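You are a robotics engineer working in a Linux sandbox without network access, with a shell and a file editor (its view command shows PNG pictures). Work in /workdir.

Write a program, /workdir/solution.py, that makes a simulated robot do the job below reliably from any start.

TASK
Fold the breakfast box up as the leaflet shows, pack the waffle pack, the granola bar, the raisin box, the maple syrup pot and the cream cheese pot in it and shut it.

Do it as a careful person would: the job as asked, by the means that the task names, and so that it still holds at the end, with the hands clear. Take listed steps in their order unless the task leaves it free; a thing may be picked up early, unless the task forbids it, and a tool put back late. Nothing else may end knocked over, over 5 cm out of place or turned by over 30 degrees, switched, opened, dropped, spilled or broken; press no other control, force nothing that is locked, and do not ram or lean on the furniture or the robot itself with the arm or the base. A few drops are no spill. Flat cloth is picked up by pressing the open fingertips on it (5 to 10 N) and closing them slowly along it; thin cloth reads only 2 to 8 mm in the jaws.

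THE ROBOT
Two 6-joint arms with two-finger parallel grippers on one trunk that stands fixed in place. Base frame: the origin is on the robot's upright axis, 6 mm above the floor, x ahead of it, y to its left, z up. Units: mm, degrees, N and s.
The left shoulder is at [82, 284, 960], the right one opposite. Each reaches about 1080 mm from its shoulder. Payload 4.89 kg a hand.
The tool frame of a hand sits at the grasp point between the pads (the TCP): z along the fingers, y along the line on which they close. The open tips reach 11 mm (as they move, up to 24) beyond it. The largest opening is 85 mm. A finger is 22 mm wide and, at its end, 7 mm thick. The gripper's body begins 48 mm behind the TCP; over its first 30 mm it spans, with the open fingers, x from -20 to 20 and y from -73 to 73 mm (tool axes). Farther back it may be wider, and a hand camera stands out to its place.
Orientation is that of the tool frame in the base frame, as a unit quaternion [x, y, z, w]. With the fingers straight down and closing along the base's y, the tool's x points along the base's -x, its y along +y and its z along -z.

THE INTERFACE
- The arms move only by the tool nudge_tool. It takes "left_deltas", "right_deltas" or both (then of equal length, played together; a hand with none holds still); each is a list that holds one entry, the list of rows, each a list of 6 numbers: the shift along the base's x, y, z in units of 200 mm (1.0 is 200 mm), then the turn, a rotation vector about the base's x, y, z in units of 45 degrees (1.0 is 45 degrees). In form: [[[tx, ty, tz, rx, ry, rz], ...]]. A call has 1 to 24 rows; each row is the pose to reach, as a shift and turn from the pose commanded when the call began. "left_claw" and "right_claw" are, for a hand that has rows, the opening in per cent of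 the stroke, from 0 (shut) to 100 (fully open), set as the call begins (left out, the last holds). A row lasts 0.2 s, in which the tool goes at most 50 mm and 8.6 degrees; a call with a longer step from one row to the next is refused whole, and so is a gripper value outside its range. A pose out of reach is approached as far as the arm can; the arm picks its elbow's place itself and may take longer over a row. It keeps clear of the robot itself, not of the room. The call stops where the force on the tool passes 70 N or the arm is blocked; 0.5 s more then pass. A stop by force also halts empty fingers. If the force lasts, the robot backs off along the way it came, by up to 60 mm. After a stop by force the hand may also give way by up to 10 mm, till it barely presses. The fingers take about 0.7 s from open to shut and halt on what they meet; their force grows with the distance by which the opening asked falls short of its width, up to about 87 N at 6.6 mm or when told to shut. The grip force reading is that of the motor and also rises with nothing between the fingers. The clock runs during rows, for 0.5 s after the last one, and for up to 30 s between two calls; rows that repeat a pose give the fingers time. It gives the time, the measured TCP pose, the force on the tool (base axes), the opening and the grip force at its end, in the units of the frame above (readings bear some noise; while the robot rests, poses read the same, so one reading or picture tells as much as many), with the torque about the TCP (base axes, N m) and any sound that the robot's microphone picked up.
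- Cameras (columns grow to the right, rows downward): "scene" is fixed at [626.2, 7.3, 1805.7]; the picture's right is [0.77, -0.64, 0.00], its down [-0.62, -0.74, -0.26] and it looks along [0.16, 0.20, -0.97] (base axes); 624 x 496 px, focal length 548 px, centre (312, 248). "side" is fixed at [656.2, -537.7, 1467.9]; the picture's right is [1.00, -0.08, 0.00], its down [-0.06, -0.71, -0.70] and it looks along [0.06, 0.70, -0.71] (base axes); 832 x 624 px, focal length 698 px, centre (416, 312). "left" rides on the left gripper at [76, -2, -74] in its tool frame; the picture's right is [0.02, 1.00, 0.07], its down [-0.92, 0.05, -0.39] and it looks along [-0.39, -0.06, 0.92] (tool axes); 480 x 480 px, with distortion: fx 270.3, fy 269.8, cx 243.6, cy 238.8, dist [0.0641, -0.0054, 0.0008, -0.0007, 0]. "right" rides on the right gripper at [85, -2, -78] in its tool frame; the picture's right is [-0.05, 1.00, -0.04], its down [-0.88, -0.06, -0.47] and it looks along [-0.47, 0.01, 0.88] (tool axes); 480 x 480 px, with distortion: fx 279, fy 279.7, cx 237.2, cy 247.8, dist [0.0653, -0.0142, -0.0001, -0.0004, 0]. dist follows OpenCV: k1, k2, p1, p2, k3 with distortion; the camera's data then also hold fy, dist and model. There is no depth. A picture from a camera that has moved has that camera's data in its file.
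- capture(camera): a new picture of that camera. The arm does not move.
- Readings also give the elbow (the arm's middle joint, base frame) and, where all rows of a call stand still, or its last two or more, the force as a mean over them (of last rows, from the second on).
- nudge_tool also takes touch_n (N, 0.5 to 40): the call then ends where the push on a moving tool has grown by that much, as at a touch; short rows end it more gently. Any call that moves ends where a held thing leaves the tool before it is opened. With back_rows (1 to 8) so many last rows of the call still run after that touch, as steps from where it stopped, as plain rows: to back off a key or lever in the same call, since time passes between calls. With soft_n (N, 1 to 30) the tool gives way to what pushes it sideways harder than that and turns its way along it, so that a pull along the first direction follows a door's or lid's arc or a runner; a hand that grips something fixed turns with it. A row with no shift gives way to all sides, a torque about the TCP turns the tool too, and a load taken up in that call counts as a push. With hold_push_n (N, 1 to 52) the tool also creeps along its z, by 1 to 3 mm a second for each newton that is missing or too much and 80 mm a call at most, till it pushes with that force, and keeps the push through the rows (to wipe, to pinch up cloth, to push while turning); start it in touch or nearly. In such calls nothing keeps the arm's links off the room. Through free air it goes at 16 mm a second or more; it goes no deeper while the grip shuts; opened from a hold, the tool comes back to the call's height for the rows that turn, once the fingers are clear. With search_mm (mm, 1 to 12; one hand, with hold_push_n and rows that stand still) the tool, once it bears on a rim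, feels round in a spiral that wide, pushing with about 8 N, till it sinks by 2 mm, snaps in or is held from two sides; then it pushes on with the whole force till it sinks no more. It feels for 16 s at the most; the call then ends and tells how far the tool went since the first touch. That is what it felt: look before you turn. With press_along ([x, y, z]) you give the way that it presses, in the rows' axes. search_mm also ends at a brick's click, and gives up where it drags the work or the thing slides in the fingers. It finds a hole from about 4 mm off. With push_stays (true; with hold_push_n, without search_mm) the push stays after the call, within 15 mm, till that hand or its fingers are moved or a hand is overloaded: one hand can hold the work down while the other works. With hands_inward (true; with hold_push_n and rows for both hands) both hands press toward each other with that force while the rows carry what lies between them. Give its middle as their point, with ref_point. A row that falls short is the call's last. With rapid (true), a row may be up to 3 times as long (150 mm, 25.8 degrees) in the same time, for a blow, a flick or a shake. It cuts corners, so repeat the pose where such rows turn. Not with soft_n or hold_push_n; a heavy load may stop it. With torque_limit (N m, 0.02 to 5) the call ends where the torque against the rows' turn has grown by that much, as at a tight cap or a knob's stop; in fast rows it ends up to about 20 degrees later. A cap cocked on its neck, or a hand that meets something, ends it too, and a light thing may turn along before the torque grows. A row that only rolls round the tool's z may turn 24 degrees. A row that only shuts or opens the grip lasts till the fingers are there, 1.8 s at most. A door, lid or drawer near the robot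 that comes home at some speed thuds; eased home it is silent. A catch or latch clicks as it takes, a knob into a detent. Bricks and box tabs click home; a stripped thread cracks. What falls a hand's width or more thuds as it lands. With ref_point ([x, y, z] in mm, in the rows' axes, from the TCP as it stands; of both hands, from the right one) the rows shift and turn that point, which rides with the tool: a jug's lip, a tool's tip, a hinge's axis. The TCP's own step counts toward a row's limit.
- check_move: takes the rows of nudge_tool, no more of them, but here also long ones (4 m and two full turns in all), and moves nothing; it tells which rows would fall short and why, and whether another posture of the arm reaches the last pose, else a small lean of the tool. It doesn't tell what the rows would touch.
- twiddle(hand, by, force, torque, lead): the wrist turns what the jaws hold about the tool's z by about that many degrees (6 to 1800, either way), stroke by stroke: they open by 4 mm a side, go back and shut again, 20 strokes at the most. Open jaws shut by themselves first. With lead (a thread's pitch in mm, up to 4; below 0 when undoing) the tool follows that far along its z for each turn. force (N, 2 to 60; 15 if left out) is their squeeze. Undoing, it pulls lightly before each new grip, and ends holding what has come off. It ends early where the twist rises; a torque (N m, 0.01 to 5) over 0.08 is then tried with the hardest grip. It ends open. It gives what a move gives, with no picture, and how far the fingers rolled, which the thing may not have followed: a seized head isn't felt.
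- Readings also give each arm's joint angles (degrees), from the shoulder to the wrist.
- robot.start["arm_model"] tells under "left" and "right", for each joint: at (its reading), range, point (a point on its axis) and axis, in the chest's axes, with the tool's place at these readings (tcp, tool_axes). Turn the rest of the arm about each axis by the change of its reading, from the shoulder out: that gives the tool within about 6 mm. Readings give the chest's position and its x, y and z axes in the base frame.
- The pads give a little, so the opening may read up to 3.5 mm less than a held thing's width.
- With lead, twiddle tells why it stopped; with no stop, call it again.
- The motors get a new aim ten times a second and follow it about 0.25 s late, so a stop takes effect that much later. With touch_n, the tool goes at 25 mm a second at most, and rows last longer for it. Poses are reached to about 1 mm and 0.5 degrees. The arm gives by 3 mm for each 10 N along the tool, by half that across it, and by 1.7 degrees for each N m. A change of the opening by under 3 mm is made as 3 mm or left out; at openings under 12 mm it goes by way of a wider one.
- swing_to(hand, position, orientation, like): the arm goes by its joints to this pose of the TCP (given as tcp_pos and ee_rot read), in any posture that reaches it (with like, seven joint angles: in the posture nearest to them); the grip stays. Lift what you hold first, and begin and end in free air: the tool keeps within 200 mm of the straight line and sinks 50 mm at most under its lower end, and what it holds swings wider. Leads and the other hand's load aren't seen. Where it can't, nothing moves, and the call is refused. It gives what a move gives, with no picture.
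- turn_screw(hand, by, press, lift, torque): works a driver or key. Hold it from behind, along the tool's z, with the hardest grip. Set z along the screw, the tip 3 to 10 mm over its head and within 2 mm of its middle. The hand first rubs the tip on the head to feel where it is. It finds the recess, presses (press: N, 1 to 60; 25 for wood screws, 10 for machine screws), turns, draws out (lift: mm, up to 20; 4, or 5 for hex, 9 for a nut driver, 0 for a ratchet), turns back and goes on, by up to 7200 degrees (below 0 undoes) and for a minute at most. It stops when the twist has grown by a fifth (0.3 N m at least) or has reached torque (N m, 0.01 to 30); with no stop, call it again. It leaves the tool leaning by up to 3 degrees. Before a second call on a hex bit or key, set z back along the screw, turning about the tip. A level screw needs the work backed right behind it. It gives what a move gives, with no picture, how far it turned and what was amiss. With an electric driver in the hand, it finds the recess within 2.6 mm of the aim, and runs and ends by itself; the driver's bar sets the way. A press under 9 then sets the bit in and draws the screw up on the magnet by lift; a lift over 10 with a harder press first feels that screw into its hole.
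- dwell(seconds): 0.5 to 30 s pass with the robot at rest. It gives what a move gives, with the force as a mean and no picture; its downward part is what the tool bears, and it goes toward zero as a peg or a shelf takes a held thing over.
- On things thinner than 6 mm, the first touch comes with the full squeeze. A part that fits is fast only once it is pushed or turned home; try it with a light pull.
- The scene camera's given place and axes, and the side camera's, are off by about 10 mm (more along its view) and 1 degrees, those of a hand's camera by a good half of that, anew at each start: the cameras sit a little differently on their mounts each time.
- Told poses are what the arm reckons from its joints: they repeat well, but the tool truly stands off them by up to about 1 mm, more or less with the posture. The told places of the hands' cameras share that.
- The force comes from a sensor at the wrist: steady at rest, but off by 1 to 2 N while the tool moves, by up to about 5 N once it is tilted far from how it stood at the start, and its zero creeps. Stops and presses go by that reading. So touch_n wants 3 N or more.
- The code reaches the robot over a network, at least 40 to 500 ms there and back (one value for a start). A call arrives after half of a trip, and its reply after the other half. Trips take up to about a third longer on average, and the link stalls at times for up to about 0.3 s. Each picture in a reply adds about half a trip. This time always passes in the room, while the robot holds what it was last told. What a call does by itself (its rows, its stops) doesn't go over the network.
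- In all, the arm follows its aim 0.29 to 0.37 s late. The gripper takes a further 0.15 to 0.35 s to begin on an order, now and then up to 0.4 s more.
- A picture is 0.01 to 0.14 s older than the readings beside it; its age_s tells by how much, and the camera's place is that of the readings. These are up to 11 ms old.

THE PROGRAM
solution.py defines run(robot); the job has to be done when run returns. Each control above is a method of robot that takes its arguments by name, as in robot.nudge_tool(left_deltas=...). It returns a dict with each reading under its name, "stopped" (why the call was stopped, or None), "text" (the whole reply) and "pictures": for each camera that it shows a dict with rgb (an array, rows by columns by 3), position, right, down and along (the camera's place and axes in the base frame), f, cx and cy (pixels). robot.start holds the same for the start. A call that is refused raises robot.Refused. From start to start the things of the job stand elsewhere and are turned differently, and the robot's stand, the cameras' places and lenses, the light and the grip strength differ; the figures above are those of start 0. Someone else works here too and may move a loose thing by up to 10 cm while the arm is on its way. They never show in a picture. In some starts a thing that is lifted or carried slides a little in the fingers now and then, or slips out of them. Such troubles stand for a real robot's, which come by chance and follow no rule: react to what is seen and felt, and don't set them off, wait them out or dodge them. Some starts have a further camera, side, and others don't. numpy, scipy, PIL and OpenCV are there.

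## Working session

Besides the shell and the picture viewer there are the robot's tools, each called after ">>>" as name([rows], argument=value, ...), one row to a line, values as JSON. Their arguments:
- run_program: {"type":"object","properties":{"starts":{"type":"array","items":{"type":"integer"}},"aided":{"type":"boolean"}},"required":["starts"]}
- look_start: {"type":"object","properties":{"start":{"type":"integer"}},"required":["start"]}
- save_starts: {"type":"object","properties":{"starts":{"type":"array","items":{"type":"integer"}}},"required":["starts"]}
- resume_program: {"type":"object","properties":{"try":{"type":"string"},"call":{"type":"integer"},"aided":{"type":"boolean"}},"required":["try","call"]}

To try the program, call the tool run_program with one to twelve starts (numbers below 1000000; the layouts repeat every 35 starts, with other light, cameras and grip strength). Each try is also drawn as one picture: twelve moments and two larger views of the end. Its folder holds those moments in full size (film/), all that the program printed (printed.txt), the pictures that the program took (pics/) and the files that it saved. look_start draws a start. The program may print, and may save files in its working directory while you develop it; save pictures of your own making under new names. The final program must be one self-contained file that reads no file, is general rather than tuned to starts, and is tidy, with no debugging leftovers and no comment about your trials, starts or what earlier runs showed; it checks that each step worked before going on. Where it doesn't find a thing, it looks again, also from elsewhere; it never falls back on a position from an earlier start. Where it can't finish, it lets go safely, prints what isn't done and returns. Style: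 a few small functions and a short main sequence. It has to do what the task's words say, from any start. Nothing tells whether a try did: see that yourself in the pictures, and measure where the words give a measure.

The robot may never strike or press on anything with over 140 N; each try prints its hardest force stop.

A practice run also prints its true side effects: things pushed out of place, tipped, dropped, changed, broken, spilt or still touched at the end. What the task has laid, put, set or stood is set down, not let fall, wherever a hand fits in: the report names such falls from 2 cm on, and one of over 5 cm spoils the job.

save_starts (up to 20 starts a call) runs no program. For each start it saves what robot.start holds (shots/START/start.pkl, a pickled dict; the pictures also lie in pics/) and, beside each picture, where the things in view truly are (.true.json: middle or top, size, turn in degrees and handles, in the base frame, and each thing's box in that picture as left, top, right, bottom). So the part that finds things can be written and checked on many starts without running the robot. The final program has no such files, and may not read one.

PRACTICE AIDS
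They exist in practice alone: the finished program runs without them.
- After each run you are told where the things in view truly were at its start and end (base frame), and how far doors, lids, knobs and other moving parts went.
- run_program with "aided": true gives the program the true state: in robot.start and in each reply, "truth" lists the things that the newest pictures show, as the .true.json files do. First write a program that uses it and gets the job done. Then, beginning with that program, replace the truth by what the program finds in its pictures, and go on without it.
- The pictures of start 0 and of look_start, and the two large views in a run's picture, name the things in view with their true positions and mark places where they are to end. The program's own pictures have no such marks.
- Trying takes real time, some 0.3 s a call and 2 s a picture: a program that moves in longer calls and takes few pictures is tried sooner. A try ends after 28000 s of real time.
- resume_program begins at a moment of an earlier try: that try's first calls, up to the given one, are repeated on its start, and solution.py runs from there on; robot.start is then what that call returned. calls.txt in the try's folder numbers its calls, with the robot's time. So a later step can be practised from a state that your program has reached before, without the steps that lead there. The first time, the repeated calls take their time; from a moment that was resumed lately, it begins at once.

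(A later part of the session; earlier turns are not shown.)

>>> run_program(starts=[420,424,435,436,442,448,421,451,438,434])

```text
start 420: the program ran to its end; ended at 1611 s after 877 calls; force stops 0; side effects: none; picture: runs/061_start420/film.png
truly, at the start (base frame, mm): breakfast box middle [710.0, 246.0, 736.0], turned 6.0 degrees; waffle pack middle [809.0, -193.0, 744.0], turned 14.0 degrees; breakfast box inside top [709.0, 248.0, 737.0], turned 6.0 degrees; granola bar middle [861.0, -39.0, 743.0], turned 70.0 degrees; raisin box middle [667.0, -111.0, 744.0], turned 52.0 degrees; maple syrup pot middle [768.0, -60.0, 743.0], turned -18.0 degrees; cream cheese pot middle [1035.0, 48.0, 743.0], turned -37.0 degrees; breakfast box left side middle [582.0, 234.0, 736.0], turned to 0.0 degrees (shut 90.0, open 0.0); breakfast box left back ear middle [571.0, 351.0, 736.0], turned to 0.0 degrees (shut 90.0, open 0.0); breakfast box left front ear middle [593.0, 117.0, 736.0], turned to -0.0 degrees (shut 90.0, open 0.0); breakfast box back wall middle [698.0, 364.0, 736.0], turned to -0.0 degrees (shut 90.0, open 0.0); breakfast box front wall middle [721.0, 129.0, 736.0], turned to -0.0 degrees (shut 90.0, open 0.0); breakfast box left lid wing middle [570.0, 469.0, 736.0], turned to 0.0 degrees (shut 90.0, open 0.0); breakfast box wall top middle [724.0, 99.0, 736.0], turned to -0.0 degrees (shut 90.0, open 0.0); breakfast box inner wall middle [727.0, 70.0, 736.0], turned to -0.0 degrees (shut 90.0, open 0.0); breakfast box lid middle [687.0, 477.0, 736.0], turned to 0.0 degrees (shut 90.0, open 0.0)
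truly, at the end (base frame, mm): breakfast box middle [706.0, 128.0, 736.0], turned 5.0 degrees; waffle pack middle [663.0, 105.0, 747.0], turned 96.0 degrees; breakfast box inside top [705.0, 130.0, 737.0], turned 5.0 degrees; granola bar middle [723.0, 110.0, 746.0], turned 96.0 degrees; raisin box middle [686.0, 188.0, 747.0], turned -174.0 degrees; maple syrup pot middle [770.0, 104.0, 746.0], turned 4.0 degrees; cream cheese pot middle [765.0, 171.0, 746.0], turned 15.0 degrees; breakfast box left back ear middle [625.0, 209.0, 763.0], turned to 89.5 degrees (shut 90.0, open 0.0); breakfast box back wall middle [697.0, 221.0, 762.0], turned to 87.6 degrees (shut 90.0, open 0.0); breakfast box left lid wing middle [610.0, 123.0, 768.0], turned to 94.2 degrees (shut 90.0, open 0.0); breakfast box right back ear middle [769.0, 223.0, 762.0], turned to 89.5 degrees (shut 90.0, open 0.0); breakfast box left side middle [604.0, 119.0, 762.0], turned to 89.3 degrees (shut 90.0, open 0.0); breakfast box lid middle [705.0, 135.0, 788.0], turned to 92.6 degrees (shut 90.0, open 0.0)
truly, parts that move: breakfast box left side turns from 90 (shut) to 0 (open) degrees: 0 at the start, 0 to 145 on the way, 89.3 at the end; breakfast box left back ear turns from 90 (shut) to 0 (open) degrees: 0 at the start, -10.7 to 147.2 on the way, 89.5 at the end; breakfast box left front ear turns from 90 (shut) to 0 (open) degrees: -0 at the start, -24.4 to 147.7 on the way, 89.6 at the end; breakfast box back wall turns from 90 (shut) to 0 (open) degrees: -0 at the start, -0.2 to 90.5 on the way, 87.6 at the end; breakfast box front wall turns from 90 (shut) to 0 (open) degrees: -0 at the start, -0 to 90.5 on the way, 89.5 at the end; breakfast box left lid wing turns from 90 (shut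) to 0 (open) degrees: 0 at the start, 0 to 158.1 on the way, 94.2 at the end; breakfast box wall top turns from 90 (shut) to 0 (open) degrees: -0 at the start, -0 to 98.5 on the way, 89.8 at the end; breakfast box inner wall turns from 90 (shut) to 0 (open) degrees: -0 at the start, -0 to 109.5 on the way, 89.4 at the end
The box is folded, packed and shut.

start 424: the program ran to its end; ended at 1794 s after 965 calls; force stops 0; side effects: none; picture: runs/061_start424/film.png
truly, at the start (base frame, mm): breakfast box middle [782.0, 296.0, 751.0], turned -11.0 degrees; waffle pack middle [752.0, -205.0, 759.0], turned 119.0 degrees; breakfast box inside top [782.0, 298.0, 752.0], turned -11.0 degrees; granola bar middle [1017.0, 18.0, 759.0], turned -105.0 degrees; raisin box middle [756.0, 27.0, 758.0], turned 147.0 degrees; maple syrup pot middle [917.0, 49.0, 759.0], turned -124.0 degrees; cream cheese pot middle [831.0, -79.0, 759.0], turned 177.0 degrees; breakfast box left side middle [656.0, 322.0, 751.0], turned to 0.0 degrees (shut 90.0, open 0.0); breakfast box left front ear middle [633.0, 206.0, 751.0], turned to -0.0 degrees (shut 90.0, open 0.0); breakfast box left back ear middle [679.0, 437.0, 751.0], turned to 0.0 degrees (shut 90.0, open 0.0); breakfast box front wall middle [758.0, 180.0, 751.0], turned to -0.0 degrees (shut 90.0, open 0.0); breakfast box wall top middle [752.0, 151.0, 751.0], turned to -0.0 degrees (shut 90.0, open 0.0); breakfast box inner wall middle [747.0, 122.0, 751.0], turned to -0.0 degrees (shut 90.0, open 0.0)
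truly, at the end (base frame, mm): breakfast box middle [746.0, 69.0, 751.0], turned 1.0 degrees; waffle pack middle [702.0, 48.0, 762.0], turned 91.0 degrees; breakfast box inside top [746.0, 71.0, 752.0], turned 1.0 degrees; granola bar middle [762.0, 50.0, 762.0], turned 91.0 degrees; raisin box middle [731.0, 129.0, 761.0], turned -179.0 degrees; maple syrup pot middle [810.0, 41.0, 762.0], turned -50.0 degrees; cream cheese pot middle [809.0, 106.0, 762.0], turned 170.0 degrees; breakfast box left back ear middle [672.0, 156.0, 777.0], turned to 89.5 degrees (shut 90.0, open 0.0); breakfast box back wall middle [744.0, 162.0, 777.0], turned to 87.5 degrees (shut 90.0, open 0.0)
truly, parts that move: breakfast box left side turns from 90 (shut) to 0 (open) degrees: 0 at the start, 0 to 151.2 on the way, 89.8 at the end; breakfast box left front ear turns from 90 (shut) to 0 (open) degrees: -0 at the start, -46.3 to 147.7 on the way, 89.6 at the end; breakfast box left back ear turns from 90 (shut) to 0 (open) degrees: 0 at the start, -23.8 to 147 on the way, 89.5 at the end; breakfast box front wall turns from 90 (shut) to 0 (open) degrees: -0 at the start, -0 to 90.5 on the way, 89.5 at the end; breakfast box wall top turns from 90 (shut) to 0 (open) degrees: -0 at the start, -0 to 98.6 on the way, 91.6 at the end; breakfast box inner wall turns from 90 (shut) to 0 (open) degrees: -0 at the start, -0 to 109 on the way, 87.6 at the end; breakfast box left lid wing turns from 90 (shut) to 0 (open) degrees: 0 at the start, 0 to 158 on the way, 92.9 at the end; breakfast box back wall turns from 90 (shut) to 0 (open) degrees: -0 at the start, -0 to 90.5 on the way, 87.5 at the end
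The box is folded, packed and shut.

start 435: the program ran to its end; ended at 1513 s after 885 calls; force stops 0; side effects: none; picture: runs/061_start435/film.png
truly, at the start (base frame, mm): breakfast box middle [812.0, 216.0, 737.0], turned -7.0 degrees; waffle pack middle [1039.0, -36.0, 746.0], turned 124.0 degrees; breakfast box inside top [812.0, 217.0, 739.0], turned -7.0 degrees; granola bar middle [751.0, -229.0, 745.0], turned 175.0 degrees; raisin box middle [973.0, -228.0, 745.0], turned -57.0 degrees; maple syrup pot middle [917.0, -109.0, 745.0], turned 52.0 degrees; cream cheese pot middle [773.0, -102.0, 745.0], turned 105.0 degrees; breakfast box left side middle [685.0, 231.0, 737.0], turned to 0.0 degrees (shut 90.0, open 0.0); breakfast box left front ear middle [671.0, 114.0, 737.0], turned to -0.0 degrees (shut 90.0, open 0.0); breakfast box left back ear middle [698.0, 347.0, 737.0], turned to 0.0 degrees (shut 90.0, open 0.0); breakfast box inner wall middle [791.0, 39.0, 737.0], turned to -0.0 degrees (shut 90.0, open 0.0); breakfast box front wall middle [798.0, 98.0, 737.0], turned to -0.0 degrees (shut 90.0, open 0.0); breakfast box wall top middle [795.0, 69.0, 737.0], turned to -0.0 degrees (shut 90.0, open 0.0)
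truly, at the end (base frame, mm): breakfast box middle [785.0, 78.0, 737.0], turned -1.0 degrees; waffle pack middle [741.0, 58.0, 749.0], turned 89.0 degrees; breakfast box inside top [785.0, 79.0, 739.0], turned -1.0 degrees; granola bar middle [800.0, 58.0, 748.0], turned 89.0 degrees; raisin box middle [771.0, 137.0, 748.0], turned 0.0 degrees; maple syrup pot middle [846.0, 47.0, 748.0], turned -12.0 degrees; cream cheese pot middle [846.0, 112.0, 748.0], turned -2.0 degrees; breakfast box left back ear middle [713.0, 167.0, 764.0], turned to 89.5 degrees (shut 90.0, open 0.0)
truly, parts that move: breakfast box left side turns from 90 (shut) to 0 (open) degrees: 0 at the start, 0 to 146.9 on the way, 89.5 at the end; breakfast box left front ear turns from 90 (shut) to 0 (open) degrees: -0 at the start, -28 to 147 on the way, 89.6 at the end; breakfast box left back ear turns from 90 (shut) to 0 (open) degrees: 0 at the start, -13 to 147.5 on the way, 89.5 at the end; breakfast box inner wall turns from 90 (shut) to 0 (open) degrees: -0 at the start, -0 to 109.7 on the way, 87.4 at the end; breakfast box front wall turns from 90 (shut) to 0 (open) degrees: -0 at the start, -0 to 90.5 on the way, 89.5 at the end; breakfast box wall top turns from 90 (shut) to 0 (open) degrees: -0 at the start, -0 to 98.6 on the way, 91.8 at the end; breakfast box left lid wing turns from 90 (shut) to 0 (open) degrees: 0 at the start, 0 to 157.3 on the way, 93.3 at the end; breakfast box lid turns from 90 (shut) to 0 (open) degrees: 0 at the start, -1.1 to 92.6 on the way, 92.6 at the end
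The box is folded, packed and shut.

start 436: the program ran to its end; ended at 1528 s after 799 calls; force stops 0; side effects: none; picture: runs/061_start436/film.png
truly, at the start (base frame, mm): breakfast box middle [823.0, 205.0, 739.0], turned -15.0 degrees; waffle pack middle [1006.0, -248.0, 748.0], turned -68.0 degrees; breakfast box inside top [824.0, 206.0, 741.0], turned -15.0 degrees; granola bar middle [904.0, -85.0, 748.0], turned -23.0 degrees; raisin box middle [671.0, -199.0, 747.0], turned -70.0 degrees; maple syrup pot middle [705.0, -55.0, 747.0], turned 70.0 degrees; cream cheese pot middle [802.0, -171.0, 747.0], turned 104.0 degrees; breakfast box left side middle [699.0, 237.0, 739.0], turned to 0.0 degrees (shut 90.0, open 0.0); breakfast box left back ear middle [730.0, 351.0, 739.0], turned to 0.0 degrees (shut 90.0, open 0.0); breakfast box left front ear middle [670.0, 123.0, 739.0], turned to -0.0 degrees (shut 90.0, open 0.0); breakfast box back wall middle [854.0, 319.0, 739.0], turned to -0.0 degrees (shut 90.0, open 0.0); breakfast box left lid wing middle [769.0, 462.0, 739.0], turned to 0.0 degrees (shut 90.0, open 0.0); breakfast box front wall middle [793.0, 90.0, 739.0], turned to -0.0 degrees (shut 90.0, open 0.0); breakfast box wall top middle [786.0, 61.0, 739.0], turned to -0.0 degrees (shut 90.0, open 0.0); breakfast box lid middle [882.0, 428.0, 739.0], turned to 0.0 degrees (shut 90.0, open 0.0); breakfast box inner wall middle [778.0, 33.0, 739.0], turned to -0.0 degrees (shut 90.0, open 0.0)
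truly, at the end (base frame, mm): breakfast box middle [713.0, 129.0, 739.0], turned -2.0 degrees; waffle pack middle [669.0, 112.0, 751.0], turned -92.0 degrees; breakfast box inside top [714.0, 131.0, 741.0], turned -2.0 degrees; granola bar middle [729.0, 108.0, 751.0], turned 88.0 degrees; raisin box middle [702.0, 190.0, 750.0], turned 178.0 degrees; maple syrup pot middle [776.0, 96.0, 750.0], turned 176.0 degrees; cream cheese pot middle [778.0, 161.0, 750.0], turned -173.0 degrees; breakfast box left back ear middle [645.0, 221.0, 766.0], turned to 89.5 degrees (shut 90.0, open 0.0); breakfast box back wall middle [717.0, 222.0, 766.0], turned to 87.5 degrees (shut 90.0, open 0.0); breakfast box left lid wing middle [619.0, 136.0, 774.0], turned to 95.4 degrees (shut 90.0, open 0.0); breakfast box left side middle [612.0, 133.0, 766.0], turned to 89.9 degrees (shut 90.0, open 0.0); breakfast box lid middle [714.0, 137.0, 795.0], turned to 90.8 degrees (shut 90.0, open 0.0); breakfast box right back ear middle [789.0, 215.0, 766.0], turned to 89.5 degrees (shut 90.0, open 0.0)
truly, parts that move: breakfast box left side turns from 90 (shut) to 0 (open) degrees: 0 at the start, 0 to 151.2 on the way, 89.9 at the end; breakfast box left back ear turns from 90 (shut) to 0 (open) degrees: 0 at the start, -24.1 to 147.6 on the way, 89.5 at the end; breakfast box left front ear turns from 90 (shut) to 0 (open) degrees: -0 at the start, -46.3 to 146.8 on the way, 89.6 at the end; breakfast box back wall turns from 90 (shut) to 0 (open) degrees: -0 at the start, -0.2 to 90.5 on the way, 87.5 at the end; breakfast box left lid wing turns from 90 (shut) to 0 (open) degrees: 0 at the start, 0 to 159.4 on the way, 95.4 at the end; breakfast box front wall turns from 90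 (shut) to 0 (open) degrees: -0 at the start, -0 to 90.5 on the way, 89.5 at the end; breakfast box wall top turns from 90 (shut) to 0 (open) degrees: -0 at the start, -0 to 98.5 on the way, 91.2 at the end; breakfast box lid turns from 90 (shut) to 0 (open) degrees: 0 at the start, -1.1 to 90.8 on the way, 90.8 at the end
The box is folded, packed and shut.

start 442: the program ran to its end; ended at 1802 s after 1055 calls; force stops 0; side effects: none; picture: runs/061_start442/film.png
truly, at the start (base frame, mm): breakfast box middle [772.0, 312.0, 745.0], turned 9.0 degrees; waffle pack middle [999.0, 35.0, 754.0], turned -146.0 degrees; breakfast box inside top [771.0, 314.0, 746.0], turned 9.0 degrees; granola bar middle [741.0, 24.0, 752.0], turned 42.0 degrees; raisin box middle [750.0, -144.0, 752.0], turned 142.0 degrees; maple syrup pot middle [822.0, 85.0, 753.0], turned -29.0 degrees; cream cheese pot middle [634.0, 122.0, 753.0], turned 174.0 degrees; breakfast box left back ear middle [627.0, 408.0, 745.0], turned to 0.0 degrees (shut 90.0, open 0.0); breakfast box left side middle [645.0, 292.0, 745.0], turned to 0.0 degrees (shut 90.0, open 0.0); breakfast box back wall middle [753.0, 429.0, 745.0], turned to -0.0 degrees (shut 90.0, open 0.0); breakfast box left lid wing middle [619.0, 526.0, 745.0], turned to 0.0 degrees (shut 90.0, open 0.0); breakfast box left front ear middle [664.0, 176.0, 745.0], turned to -0.0 degrees (shut 90.0, open 0.0); breakfast box lid middle [736.0, 540.0, 745.0], turned to 0.0 degrees (shut 90.0, open 0.0); breakfast box front wall middle [790.0, 195.0, 745.0], turned to -0.0 degrees (shut 90.0, open 0.0); breakfast box right back ear middle [880.0, 448.0, 745.0], turned to 0.0 degrees (shut 90.0, open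 0.0); breakfast box wall top middle [795.0, 166.0, 745.0], turned to -0.0 degrees (shut 90.0, open 0.0)
truly, at the end (base frame, mm): breakfast box middle [722.0, 100.0, 745.0], turned 3.0 degrees; waffle pack middle [679.0, 76.0, 757.0], turned 93.0 degrees; breakfast box inside top [722.0, 101.0, 746.0], turned 3.0 degrees; granola bar middle [739.0, 81.0, 755.0], turned 93.0 degrees; raisin box middle [705.0, 157.0, 755.0], turned -177.0 degrees; maple syrup pot middle [785.0, 73.0, 756.0], turned 2.0 degrees; cream cheese pot middle [782.0, 139.0, 756.0], turned 3.0 degrees; breakfast box left back ear middle [645.0, 184.0, 772.0], turned to 89.8 degrees (shut 90.0, open 0.0); breakfast box back wall middle [718.0, 191.0, 771.0], turned to 90.3 degrees (shut 90.0, open 0.0)
truly, parts that move: breakfast box left back ear turns from 90 (shut) to 0 (open) degrees: 0 at the start, -23.2 to 147.4 on the way, 89.8 at the end; breakfast box left side turns from 90 (shut) to 0 (open) degrees: 0 at the start, 0 to 151 on the way, 89.2 at the end; breakfast box back wall turns from 90 (shut) to 0 (open) degrees: -0 at the start, -0.1 to 90.5 on the way, 90.3 at the end; breakfast box left lid wing turns from 90 (shut) to 0 (open) degrees: 0 at the start, 0 to 159.1 on the way, 95.2 at the end; breakfast box left front ear turns from 90 (shut) to 0 (open) degrees: -0 at the start, -45.4 to 147.1 on the way, 89.6 at the end; breakfast box lid turns from 90 (shut) to 0 (open) degrees: 0 at the start, -1.1 to 89.8 on the way, 89.8 at the end; breakfast box front wall turns from 90 (shut) to 0 (open) degrees: -0 at the start, -0 to 90.5 on the way, 89.5 at the end; breakfast box right back ear turns from 90 (shut) to 0 (open) degrees: 0 at the start, -45.7 to 146.9 on the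 way, 89.8 at the end
The box is folded, packed and shut.

start 448: the program ran to its end; ended at 1485 s after 851 calls; force stops 0; side effects: none; picture: runs/061_start448/film.png
truly, at the start (base frame, mm): breakfast box middle [844.0, 219.0, 732.0], turned -8.0 degrees; waffle pack middle [859.0, -192.0, 740.0], turned -42.0 degrees; breakfast box inside top [844.0, 221.0, 733.0], turned -8.0 degrees; granola bar middle [1019.0, -66.0, 739.0], turned -55.0 degrees; raisin box middle [735.0, -188.0, 739.0], turned -178.0 degrees; maple syrup pot middle [751.0, -67.0, 740.0], turned 81.0 degrees; cream cheese pot middle [773.0, -283.0, 740.0], turned -43.0 degrees; breakfast box left side middle [717.0, 237.0, 732.0], turned to 0.0 degrees (shut 90.0, open 0.0); breakfast box left back ear middle [733.0, 354.0, 732.0], turned to 0.0 degrees (shut 90.0, open 0.0); breakfast box left front ear middle [700.0, 121.0, 732.0], turned to -0.0 degrees (shut 90.0, open 0.0); breakfast box back wall middle [860.0, 336.0, 732.0], turned to -0.0 degrees (shut 90.0, open 0.0); breakfast box left lid wing middle [760.0, 468.0, 732.0], turned to 0.0 degrees (shut 90.0, open 0.0); breakfast box front wall middle [827.0, 102.0, 732.0], turned to -0.0 degrees (shut 90.0, open 0.0); breakfast box wall top middle [823.0, 73.0, 732.0], turned to -0.0 degrees (shut 90.0, open 0.0); breakfast box lid middle [876.0, 448.0, 732.0], turned to 0.0 degrees (shut 90.0, open 0.0); breakfast box inner wall middle [819.0, 44.0, 732.0], turned to -0.0 degrees (shut 90.0, open 0.0)
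truly, at the end (base frame, mm): breakfast box middle [718.0, 129.0, 732.0], turned 2.0 degrees; waffle pack middle [675.0, 107.0, 743.0], turned 92.0 degrees; breakfast box inside top [718.0, 130.0, 733.0], turned 2.0 degrees; granola bar middle [735.0, 110.0, 742.0], turned 91.0 degrees; raisin box middle [703.0, 187.0, 742.0], turned -178.0 degrees; maple syrup pot middle [781.0, 99.0, 743.0], turned 0.0 degrees; cream cheese pot middle [780.0, 164.0, 743.0], turned 11.0 degrees; breakfast box left back ear middle [644.0, 215.0, 759.0], turned to 89.5 degrees (shut 90.0, open 0.0); breakfast box back wall middle [716.0, 221.0, 759.0], turned to 87.6 degrees (shut 90.0, open 0.0); breakfast box left lid wing middle [623.0, 129.0, 765.0], turned to 94.6 degrees (shut 90.0, open 0.0); breakfast box left side middle [617.0, 126.0, 759.0], turned to 89.7 degrees (shut 90.0, open 0.0); breakfast box lid middle [718.0, 136.0, 786.0], turned to 91.6 degrees (shut 90.0, open 0.0); breakfast box right back ear middle [788.0, 219.0, 759.0], turned to 89.5 degrees (shut 90.0, open 0.0)
truly, parts that move: breakfast box left side turns from 90 (shut) to 0 (open) degrees: 0 at the start, 0 to 151.8 on the way, 89.7 at the end; breakfast box left back ear turns from 90 (shut) to 0 (open) degrees: 0 at the start, -25.4 to 146.9 on the way, 89.5 at the end; breakfast box left front ear turns from 90 (shut) to 0 (open) degrees: -0 at the start, -48.5 to 146.9 on the way, 89.6 at the end; breakfast box back wall turns from 90 (shut) to 0 (open) degrees: -0 at the start, -0.4 to 90.5 on the way, 87.6 at the end; breakfast box left lid wing turns from 90 (shut) to 0 (open) degrees: 0 at the start, 0 to 158.1 on the way, 94.6 at the end; breakfast box front wall turns from 90 (shut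) to 0 (open) degrees: -0 at the start, -0 to 90.5 on the way, 89.5 at the end; breakfast box wall top turns from 90 (shut) to 0 (open) degrees: -0 at the start, -0 to 98.5 on the way, 93 at the end; breakfast box lid turns from 90 (shut) to 0 (open) degrees: 0 at the start, -1.1 to 91.6 on the way, 91.6 at the end
The box is folded, packed and shut.

start 421: the program ran to its end; ended at 1664 s after 840 calls; force stops 0; side effects: none; picture: runs/061_start421/film.png
truly, at the start (base frame, mm): breakfast box middle [752.0, 206.0, 744.0], turned 10.0 degrees; waffle pack middle [998.0, 97.0, 752.0], turned 124.0 degrees; breakfast box inside top [752.0, 208.0, 745.0], turned 10.0 degrees; granola bar middle [827.0, -163.0, 751.0], turned -166.0 degrees; raisin box middle [787.0, -79.0, 751.0], turned -68.0 degrees; maple syrup pot middle [690.0, -74.0, 751.0], turned 101.0 degrees; cream cheese pot middle [689.0, -175.0, 751.0], turned -9.0 degrees; breakfast box back wall middle [731.0, 323.0, 744.0], turned to -0.0 degrees (shut 90.0, open 0.0); breakfast box lid middle [712.0, 434.0, 744.0], turned to 0.0 degrees (shut 90.0, open 0.0); breakfast box left back ear middle [605.0, 300.0, 744.0], turned to 0.0 degrees (shut 90.0, open 0.0); breakfast box right back ear middle [858.0, 344.0, 744.0], turned to 0.0 degrees (shut 90.0, open 0.0); breakfast box left lid wing middle [595.0, 417.0, 744.0], turned to 0.0 degrees (shut 90.0, open 0.0); breakfast box left side middle [626.0, 184.0, 744.0], turned to 0.0 degrees (shut 90.0, open 0.0); breakfast box right lid wing middle [827.0, 458.0, 744.0], turned to 0.0 degrees (shut 90.0, open 0.0); breakfast box right side middle [878.0, 229.0, 744.0], turned to 0.0 degrees (shut 90.0, open 0.0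); breakfast box lid flap middle [693.0, 541.0, 744.0], turned to 0.0 degrees (shut 90.0, open 0.0)
truly, at the end (base frame, mm): breakfast box middle [679.0, 148.0, 744.0], turned 5.0 degrees; waffle pack middle [636.0, 124.0, 755.0], turned 95.0 degrees; breakfast box inside top [679.0, 150.0, 745.0], turned 5.0 degrees; granola bar middle [697.0, 130.0, 754.0], turned -85.0 degrees; raisin box middle [659.0, 207.0, 754.0], turned 5.0 degrees; maple syrup pot middle [743.0, 123.0, 754.0], turned 4.0 degrees; cream cheese pot middle [738.0, 189.0, 754.0], turned 4.0 degrees; breakfast box left back ear middle [599.0, 230.0, 771.0], turned to 89.5 degrees (shut 90.0, open 0.0); breakfast box back wall middle [670.0, 241.0, 770.0], turned to 87.5 degrees (shut 90.0, open 0.0); breakfast box right back ear middle [743.0, 243.0, 770.0], turned to 89.5 degrees (shut 90.0, open 0.0); breakfast box left lid wing middle [584.0, 143.0, 778.0], turned to 95.0 degrees (shut 90.0, open 0.0); breakfast box lid middle [678.0, 156.0, 798.0], turned to 91.3 degrees (shut 90.0, open 0.0); breakfast box left side middle [577.0, 139.0, 770.0], turned to 89.6 degrees (shut 90.0, open 0.0)
truly, parts that move: breakfast box back wall turns from 90 (shut) to 0 (open) degrees: -0 at the start, -0 to 90.5 on the way, 87.5 at the end; breakfast box lid turns from 90 (shut) to 0 (open) degrees: 0 at the start, -1.1 to 91.3 on the way, 91.3 at the end; breakfast box left back ear turns from 90 (shut) to 0 (open) degrees: 0 at the start, -13 to 147.5 on the way, 89.5 at the end; breakfast box right back ear turns from 90 (shut) to 0 (open) degrees: 0 at the start, -39.5 to 146.5 on the way, 89.5 at the end; breakfast box left lid wing turns from 90 (shut) to 0 (open) degrees: 0 at the start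, 0 to 159.6 on the way, 95 at the end; breakfast box left side turns from 90 (shut) to 0 (open) degrees: 0 at the start, 0 to 146.8 on the way, 89.6 at the end; breakfast box right lid wing turns from 90 (shut) to 0 (open) degrees: 0 at the start, 0 to 158.8 on the way, 94.5 at the end; breakfast box right side turns from 90 (shut) to 0 (open) degrees: 0 at the start, 0 to 149.5 on the way, 89.9 at the end
The box is folded, packed and shut.

start 451: the program ran to its end; ended at 1372 s after 790 calls; force stops 0; side effects: none; picture: runs/061_start451/film.png
truly, at the start (base frame, mm): breakfast box middle [771.0, 91.0, 733.0], turned 21.0 degrees; waffle pack middle [981.0, -98.0, 742.0], turned 101.0 degrees; breakfast box inside top [771.0, 93.0, 734.0], turned 21.0 degrees; granola bar middle [891.0, -287.0, 741.0], turned -86.0 degrees; raisin box middle [639.0, -270.0, 741.0], turned 91.0 degrees; maple syrup pot middle [695.0, -168.0, 742.0], turned -141.0 degrees; cream cheese pot middle [780.0, -250.0, 742.0], turned -97.0 degrees; breakfast box left back ear middle [610.0, 155.0, 733.0], turned to 0.0 degrees (shut 90.0, open 0.0); breakfast box left side middle [652.0, 45.0, 733.0], turned to 0.0 degrees (shut 90.0, open 0.0); breakfast box left lid wing middle [577.0, 268.0, 733.0], turned to 0.0 degrees (shut 90.0, open 0.0); breakfast box back wall middle [729.0, 201.0, 733.0], turned to -0.0 degrees (shut 90.0, open 0.0); breakfast box lid middle [688.0, 307.0, 733.0], turned to -0.0 degrees (shut 90.0, open 0.0); breakfast box left front ear middle [694.0, -65.0, 733.0], turned to -0.0 degrees (shut 90.0, open 0.0); breakfast box front wall middle [814.0, -19.0, 733.0], turned to -0.0 degrees (shut 90.0, open 0.0); breakfast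 box lid flap middle [649.0, 408.0, 733.0], turned to 0.0 degrees (shut 90.0, open 0.0); breakfast box wall top middle [825.0, -47.0, 733.0], turned to -0.0 degrees (shut 90.0, open 0.0)
truly, at the end (base frame, mm): breakfast box middle [700.0, 133.0, 733.0], turned -6.0 degrees; waffle pack middle [655.0, 118.0, 745.0], turned -95.0 degrees; breakfast box inside top [700.0, 134.0, 734.0], turned -6.0 degrees; granola bar middle [714.0, 111.0, 744.0], turned 84.0 degrees; raisin box middle [691.0, 192.0, 744.0], turned 174.0 degrees; maple syrup pot middle [759.0, 95.0, 745.0], turned -6.0 degrees; cream cheese pot middle [765.0, 160.0, 745.0], turned -156.0 degrees; breakfast box left back ear middle [636.0, 228.0, 760.0], turned to 89.5 degrees (shut 90.0, open 0.0); breakfast box back wall middle [709.0, 225.0, 760.0], turned to 88.1 degrees (shut 90.0, open 0.0); breakfast box left lid wing middle [605.0, 145.0, 767.0], turned to 95.4 degrees (shut 90.0, open 0.0); breakfast box left side middle [598.0, 143.0, 760.0], turned to 89.6 degrees (shut 90.0, open 0.0); breakfast box lid middle [700.0, 139.0, 788.0], turned to 90.9 degrees (shut 90.0, open 0.0); breakfast box right back ear middle [780.0, 214.0, 760.0], turned to 89.5 degrees (shut 90.0, open 0.0)
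truly, parts that move: breakfast box left back ear turns from 90 (shut) to 0 (open) degrees: 0 at the start, -25.2 to 146.9 on the way, 89.5 at the end; breakfast box left side turns from 90 (shut) to 0 (open) degrees: 0 at the start, 0 to 151.7 on the way, 89.6 at the end; breakfast box left lid wing turns from 90 (shut) to 0 (open) degrees: 0 at the start, 0 to 160.6 on the way, 95.4 at the end; breakfast box back wall turns from 90 (shut) to 0 (open) degrees: -0 at the start, -0 to 90.5 on the way, 88.1 at the end; breakfast box lid turns from 90 (shut) to 0 (open) degrees: -0 at the start, -1.1 to 90.9 on the way, 90.9 at the end; breakfast box left front ear turns from 90 (shut) to 0 (open) degrees: -0 at the start, -48 to 147 on the way, 89.6 at the end; breakfast box front wall turns from 90 (shut) to 0 (open) degrees: -0 at the start, -0 to 90.4 on the way, 89.5 at the end; breakfast box lid flap turns from 90 (shut) to 0 (open) degrees: 0 at the start, 0 to 122.4 on the way, 88.8 at the end
The box is folded, packed and shut.

start 438: the program ran to its end; ended at 1586 s after 925 calls; force stops 0; side effects: none; picture: runs/061_start438/film.png
truly, at the start (base frame, mm): breakfast box middle [801.0, 209.0, 749.0], turned 37.0 degrees; waffle pack middle [841.0, -119.0, 757.0], turned -70.0 degrees; breakfast box inside top [800.0, 210.0, 751.0], turned 37.0 degrees; granola bar middle [698.0, -180.0, 756.0], turned -7.0 degrees; raisin box middle [1019.0, -79.0, 757.0], turned 15.0 degrees; maple syrup pot middle [875.0, -238.0, 757.0], turned 73.0 degrees; cream cheese pot middle [650.0, 1.0, 757.0], turned 85.0 degrees; breakfast box left back ear middle [628.0, 227.0, 749.0], turned to 0.0 degrees (shut 90.0, open 0.0); breakfast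 box left side middle [698.0, 132.0, 749.0], turned to 0.0 degrees (shut 90.0, open 0.0); breakfast box left lid wing middle [567.0, 327.0, 749.0], turned to 0.0 degrees (shut 90.0, open 0.0); breakfast box back wall middle [731.0, 304.0, 749.0], turned to -0.0 degrees (shut 90.0, open 0.0); breakfast box lid middle [663.0, 394.0, 749.0], turned to -0.0 degrees (shut 90.0, open 0.0); breakfast box left front ear middle [768.0, 38.0, 749.0], turned to -0.0 degrees (shut 90.0, open 0.0); breakfast box lid flap middle [599.0, 482.0, 749.0], turned to 0.0 degrees (shut 90.0, open 0.0); breakfast box front wall middle [871.0, 113.0, 749.0], turned to -0.0 degrees (shut 90.0, open 0.0); breakfast box right back ear middle [834.0, 379.0, 749.0], turned to 0.0 degrees (shut 90.0, open 0.0)
truly, at the end (base frame, mm): breakfast box middle [720.0, 103.0, 749.0], turned 2.0 degrees; waffle pack middle [676.0, 81.0, 760.0], turned 92.0 degrees; breakfast box inside top [720.0, 105.0, 751.0], turned 2.0 degrees; granola bar middle [736.0, 85.0, 759.0], turned 92.0 degrees; raisin box middle [703.0, 162.0, 760.0], turned 3.0 degrees; cream cheese pot middle [781.0, 140.0, 760.0], turned 2.0 degrees; breakfast box left back ear middle [644.0, 188.0, 776.0], turned to 89.5 degrees (shut 90.0, open 0.0); breakfast box back wall middle [716.0, 196.0, 776.0], turned to 87.6 degrees (shut 90.0, open 0.0); breakfast box left lid wing middle [624.0, 102.0, 783.0], turned to 94.2 degrees (shut 90.0, open 0.0); breakfast box left side middle [618.0, 99.0, 776.0], turned to 89.5 degrees (shut 90.0, open 0.0)
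truly, parts that move: breakfast box left back ear turns from 90 (shut) to 0 (open) degrees: 0 at the start, -13 to 147.2 on the way, 89.5 at the end; breakfast box left side turns from 90 (shut) to 0 (open) degrees: 0 at the start, 0 to 146.8 on the way, 89.5 at the end; breakfast box left lid wing turns from 90 (shut) to 0 (open) degrees: 0 at the start, 0 to 157.5 on the way, 94.2 at the end; breakfast box back wall turns from 90 (shut) to 0 (open) degrees: -0 at the start, -0 to 90.5 on the way, 87.6 at the end; breakfast box lid turns from 90 (shut) to 0 (open) degrees: -0 at the start, -1.1 to 91.3 on the way, 91.3 at the end; breakfast box left front ear turns from 90 (shut) to 0 (open) degrees: -0 at the start, -27.9 to 147 on the way, 89.6 at the end; breakfast box lid flap turns from 90 (shut) to 0 (open) degrees: 0 at the start, 0 to 119.7 on the way, 88.2 at the end; breakfast box front wall turns from 90 (shut) to 0 (open) degrees: -0 at the start, -0 to 90.5 on the way, 89.5 at the end
The box is folded, packed and shut.

start 434: the program ran to its end; ended at 1635 s after 922 calls; force stops 0; side effects: none; picture: runs/061_start434/film.png
truly, at the start (base frame, mm): breakfast box middle [757.0, 261.0, 733.0], turned 49.0 degrees; waffle pack middle [846.0, -2.0, 742.0], turned -116.0 degrees; breakfast box inside top [756.0, 263.0, 734.0], turned 49.0 degrees; granola bar middle [777.0, -216.0, 740.0], turned -14.0 degrees; raisin box middle [660.0, -10.0, 740.0], turned 155.0 degrees; maple syrup pot middle [856.0, -139.0, 740.0], turned 109.0 degrees; cream cheese pot middle [1013.0, 70.0, 740.0], turned -10.0 degrees; breakfast box back wall middle [668.0, 339.0, 733.0], turned to -0.0 degrees (shut 90.0, open 0.0); breakfast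 box lid middle [583.0, 413.0, 733.0], turned to -0.0 degrees (shut 90.0, open 0.0); breakfast box right back ear middle [752.0, 435.0, 733.0], turned to 0.0 degrees (shut 90.0, open 0.0); breakfast box left back ear middle [584.0, 242.0, 733.0], turned to 0.0 degrees (shut 90.0, open 0.0); breakfast box right lid wing middle [657.0, 504.0, 733.0], turned to 0.0 degrees (shut 90.0, open 0.0); breakfast box left lid wing middle [503.0, 327.0, 733.0], turned to 0.0 degrees (shut 90.0, open 0.0); breakfast box right side middle [841.0, 358.0, 733.0], turned to 0.0 degrees (shut 90.0, open 0.0); breakfast box left side middle [673.0, 165.0, 733.0], turned to 0.0 degrees (shut 90.0, open 0.0); breakfast box lid flap middle [501.0, 484.0, 733.0], turned to -0.0 degrees (shut 90.0, open 0.0)
truly, at the end (base frame, mm): breakfast box middle [697.0, 196.0, 733.0], turned -1.0 degrees; waffle pack middle [650.0, 178.0, 745.0], turned 89.0 degrees; breakfast box inside top [697.0, 197.0, 734.0], turned -1.0 degrees; granola bar middle [711.0, 178.0, 743.0], turned 89.0 degrees; raisin box middle [682.0, 255.0, 743.0], turned 178.0 degrees; maple syrup pot middle [756.0, 163.0, 743.0], turned -2.0 degrees; cream cheese pot middle [760.0, 229.0, 743.0], turned 18.0 degrees; breakfast box left back ear middle [626.0, 285.0, 760.0], turned to 89.5 degrees (shut 90.0, open 0.0); breakfast box back wall middle [698.0, 288.0, 760.0], turned to 87.6 degrees (shut 90.0, open 0.0); breakfast box left lid wing middle [601.0, 201.0, 766.0], turned to 94.6 degrees (shut 90.0, open 0.0); breakfast box left side middle [595.0, 197.0, 760.0], turned to 89.6 degrees (shut 90.0, open 0.0); breakfast box lid middle [697.0, 203.0, 786.0], turned to 92.1 degrees (shut 90.0, open 0.0); breakfast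 box right back ear middle [770.0, 283.0, 760.0], turned to 89.5 degrees (shut 90.0, open 0.0)
truly, parts that move: breakfast box back wall turns from 90 (shut) to 0 (open) degrees: -0 at the start, -0.2 to 90.5 on the way, 87.6 at the end; breakfast box lid turns from 90 (shut) to 0 (open) degrees: -0 at the start, -1.2 to 92.1 on the way, 92.1 at the end; breakfast box right back ear turns from 90 (shut) to 0 (open) degrees: 0 at the start, -50.3 to 146.3 on the way, 89.5 at the end; breakfast box left back ear turns from 90 (shut) to 0 (open) degrees: 0 at the start, -24.7 to 147 on the way, 89.5 at the end; breakfast box right lid wing turns from 90 (shut) to 0 (open) degrees: 0 at the start, 0 to 160.3 on the way, 95.6 at the end; breakfast box left lid wing turns from 90 (shut) to 0 (open) degrees: 0 at the start, 0 to 159.7 on the way, 94.6 at the end; breakfast box right side turns from 90 (shut) to 0 (open) degrees: 0 at the start, 0 to 152.5 on the way, 89.8 at the end; breakfast box left side turns from 90 (shut) to 0 (open) degrees: 0 at the start, 0 to 151.6 on the way, 89.6 at the end
The box is folded, packed and shut.
```

```bash
cd /workdir && cmp solution.py final_v3.py && wc -l solution.py && ls runs | tail -15 && ls runs/061_start438 runs/061_start438/pics | head -80
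```

```text
1074 solution.py
060_start193
060_start206
060_start315
060_start319
060_start330
061_start420
061_start421
061_start424
061_start434
061_start435
061_start436
061_start438
061_start442
061_start448
061_start451
runs/061_start438:
calls.txt
film
film.png
pics
printed.txt
solution.py

runs/061_start438/pics:
000_left.json
000_left.png
000_right.json
000_right.png
000_scene.json
000_scene.png
000_side.json
000_side.png
009_scene.json
009_scene.png
025_left.json
025_left.png
029_left.json
029_left.png
032_left.json
032_left.png
040_right.json
040_right.png
044_right.json
044_right.png
047_right.json
047_right.png
053_scene.json
053_scene.png
057_right.json
057_right.png
060_right.json
060_right.png
064_right.json
064_right.png
067_right.json
067_right.png
071_right.json
071_right.png
076_right.json
076_right.png
091_right.json
091_right.png
094_right.json
094_right.png
098_right.json
098_right.png
170_right.json
170_right.png
173_right.json
173_right.png
178_right.json
178_right.png
225_right.json
225_right.png
231_left.json
231_left.png
242_right.json
242_right.png
272_right.json
272_right.png
279_right.json
279_right.png
291_right.json
291_right.png
301_left.json
301_left.png
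331_left.json
331_left.png
359_left.json
359_left.png
370_right.json
370_right.png
407_right.json
407_right.png
445_right.json
```

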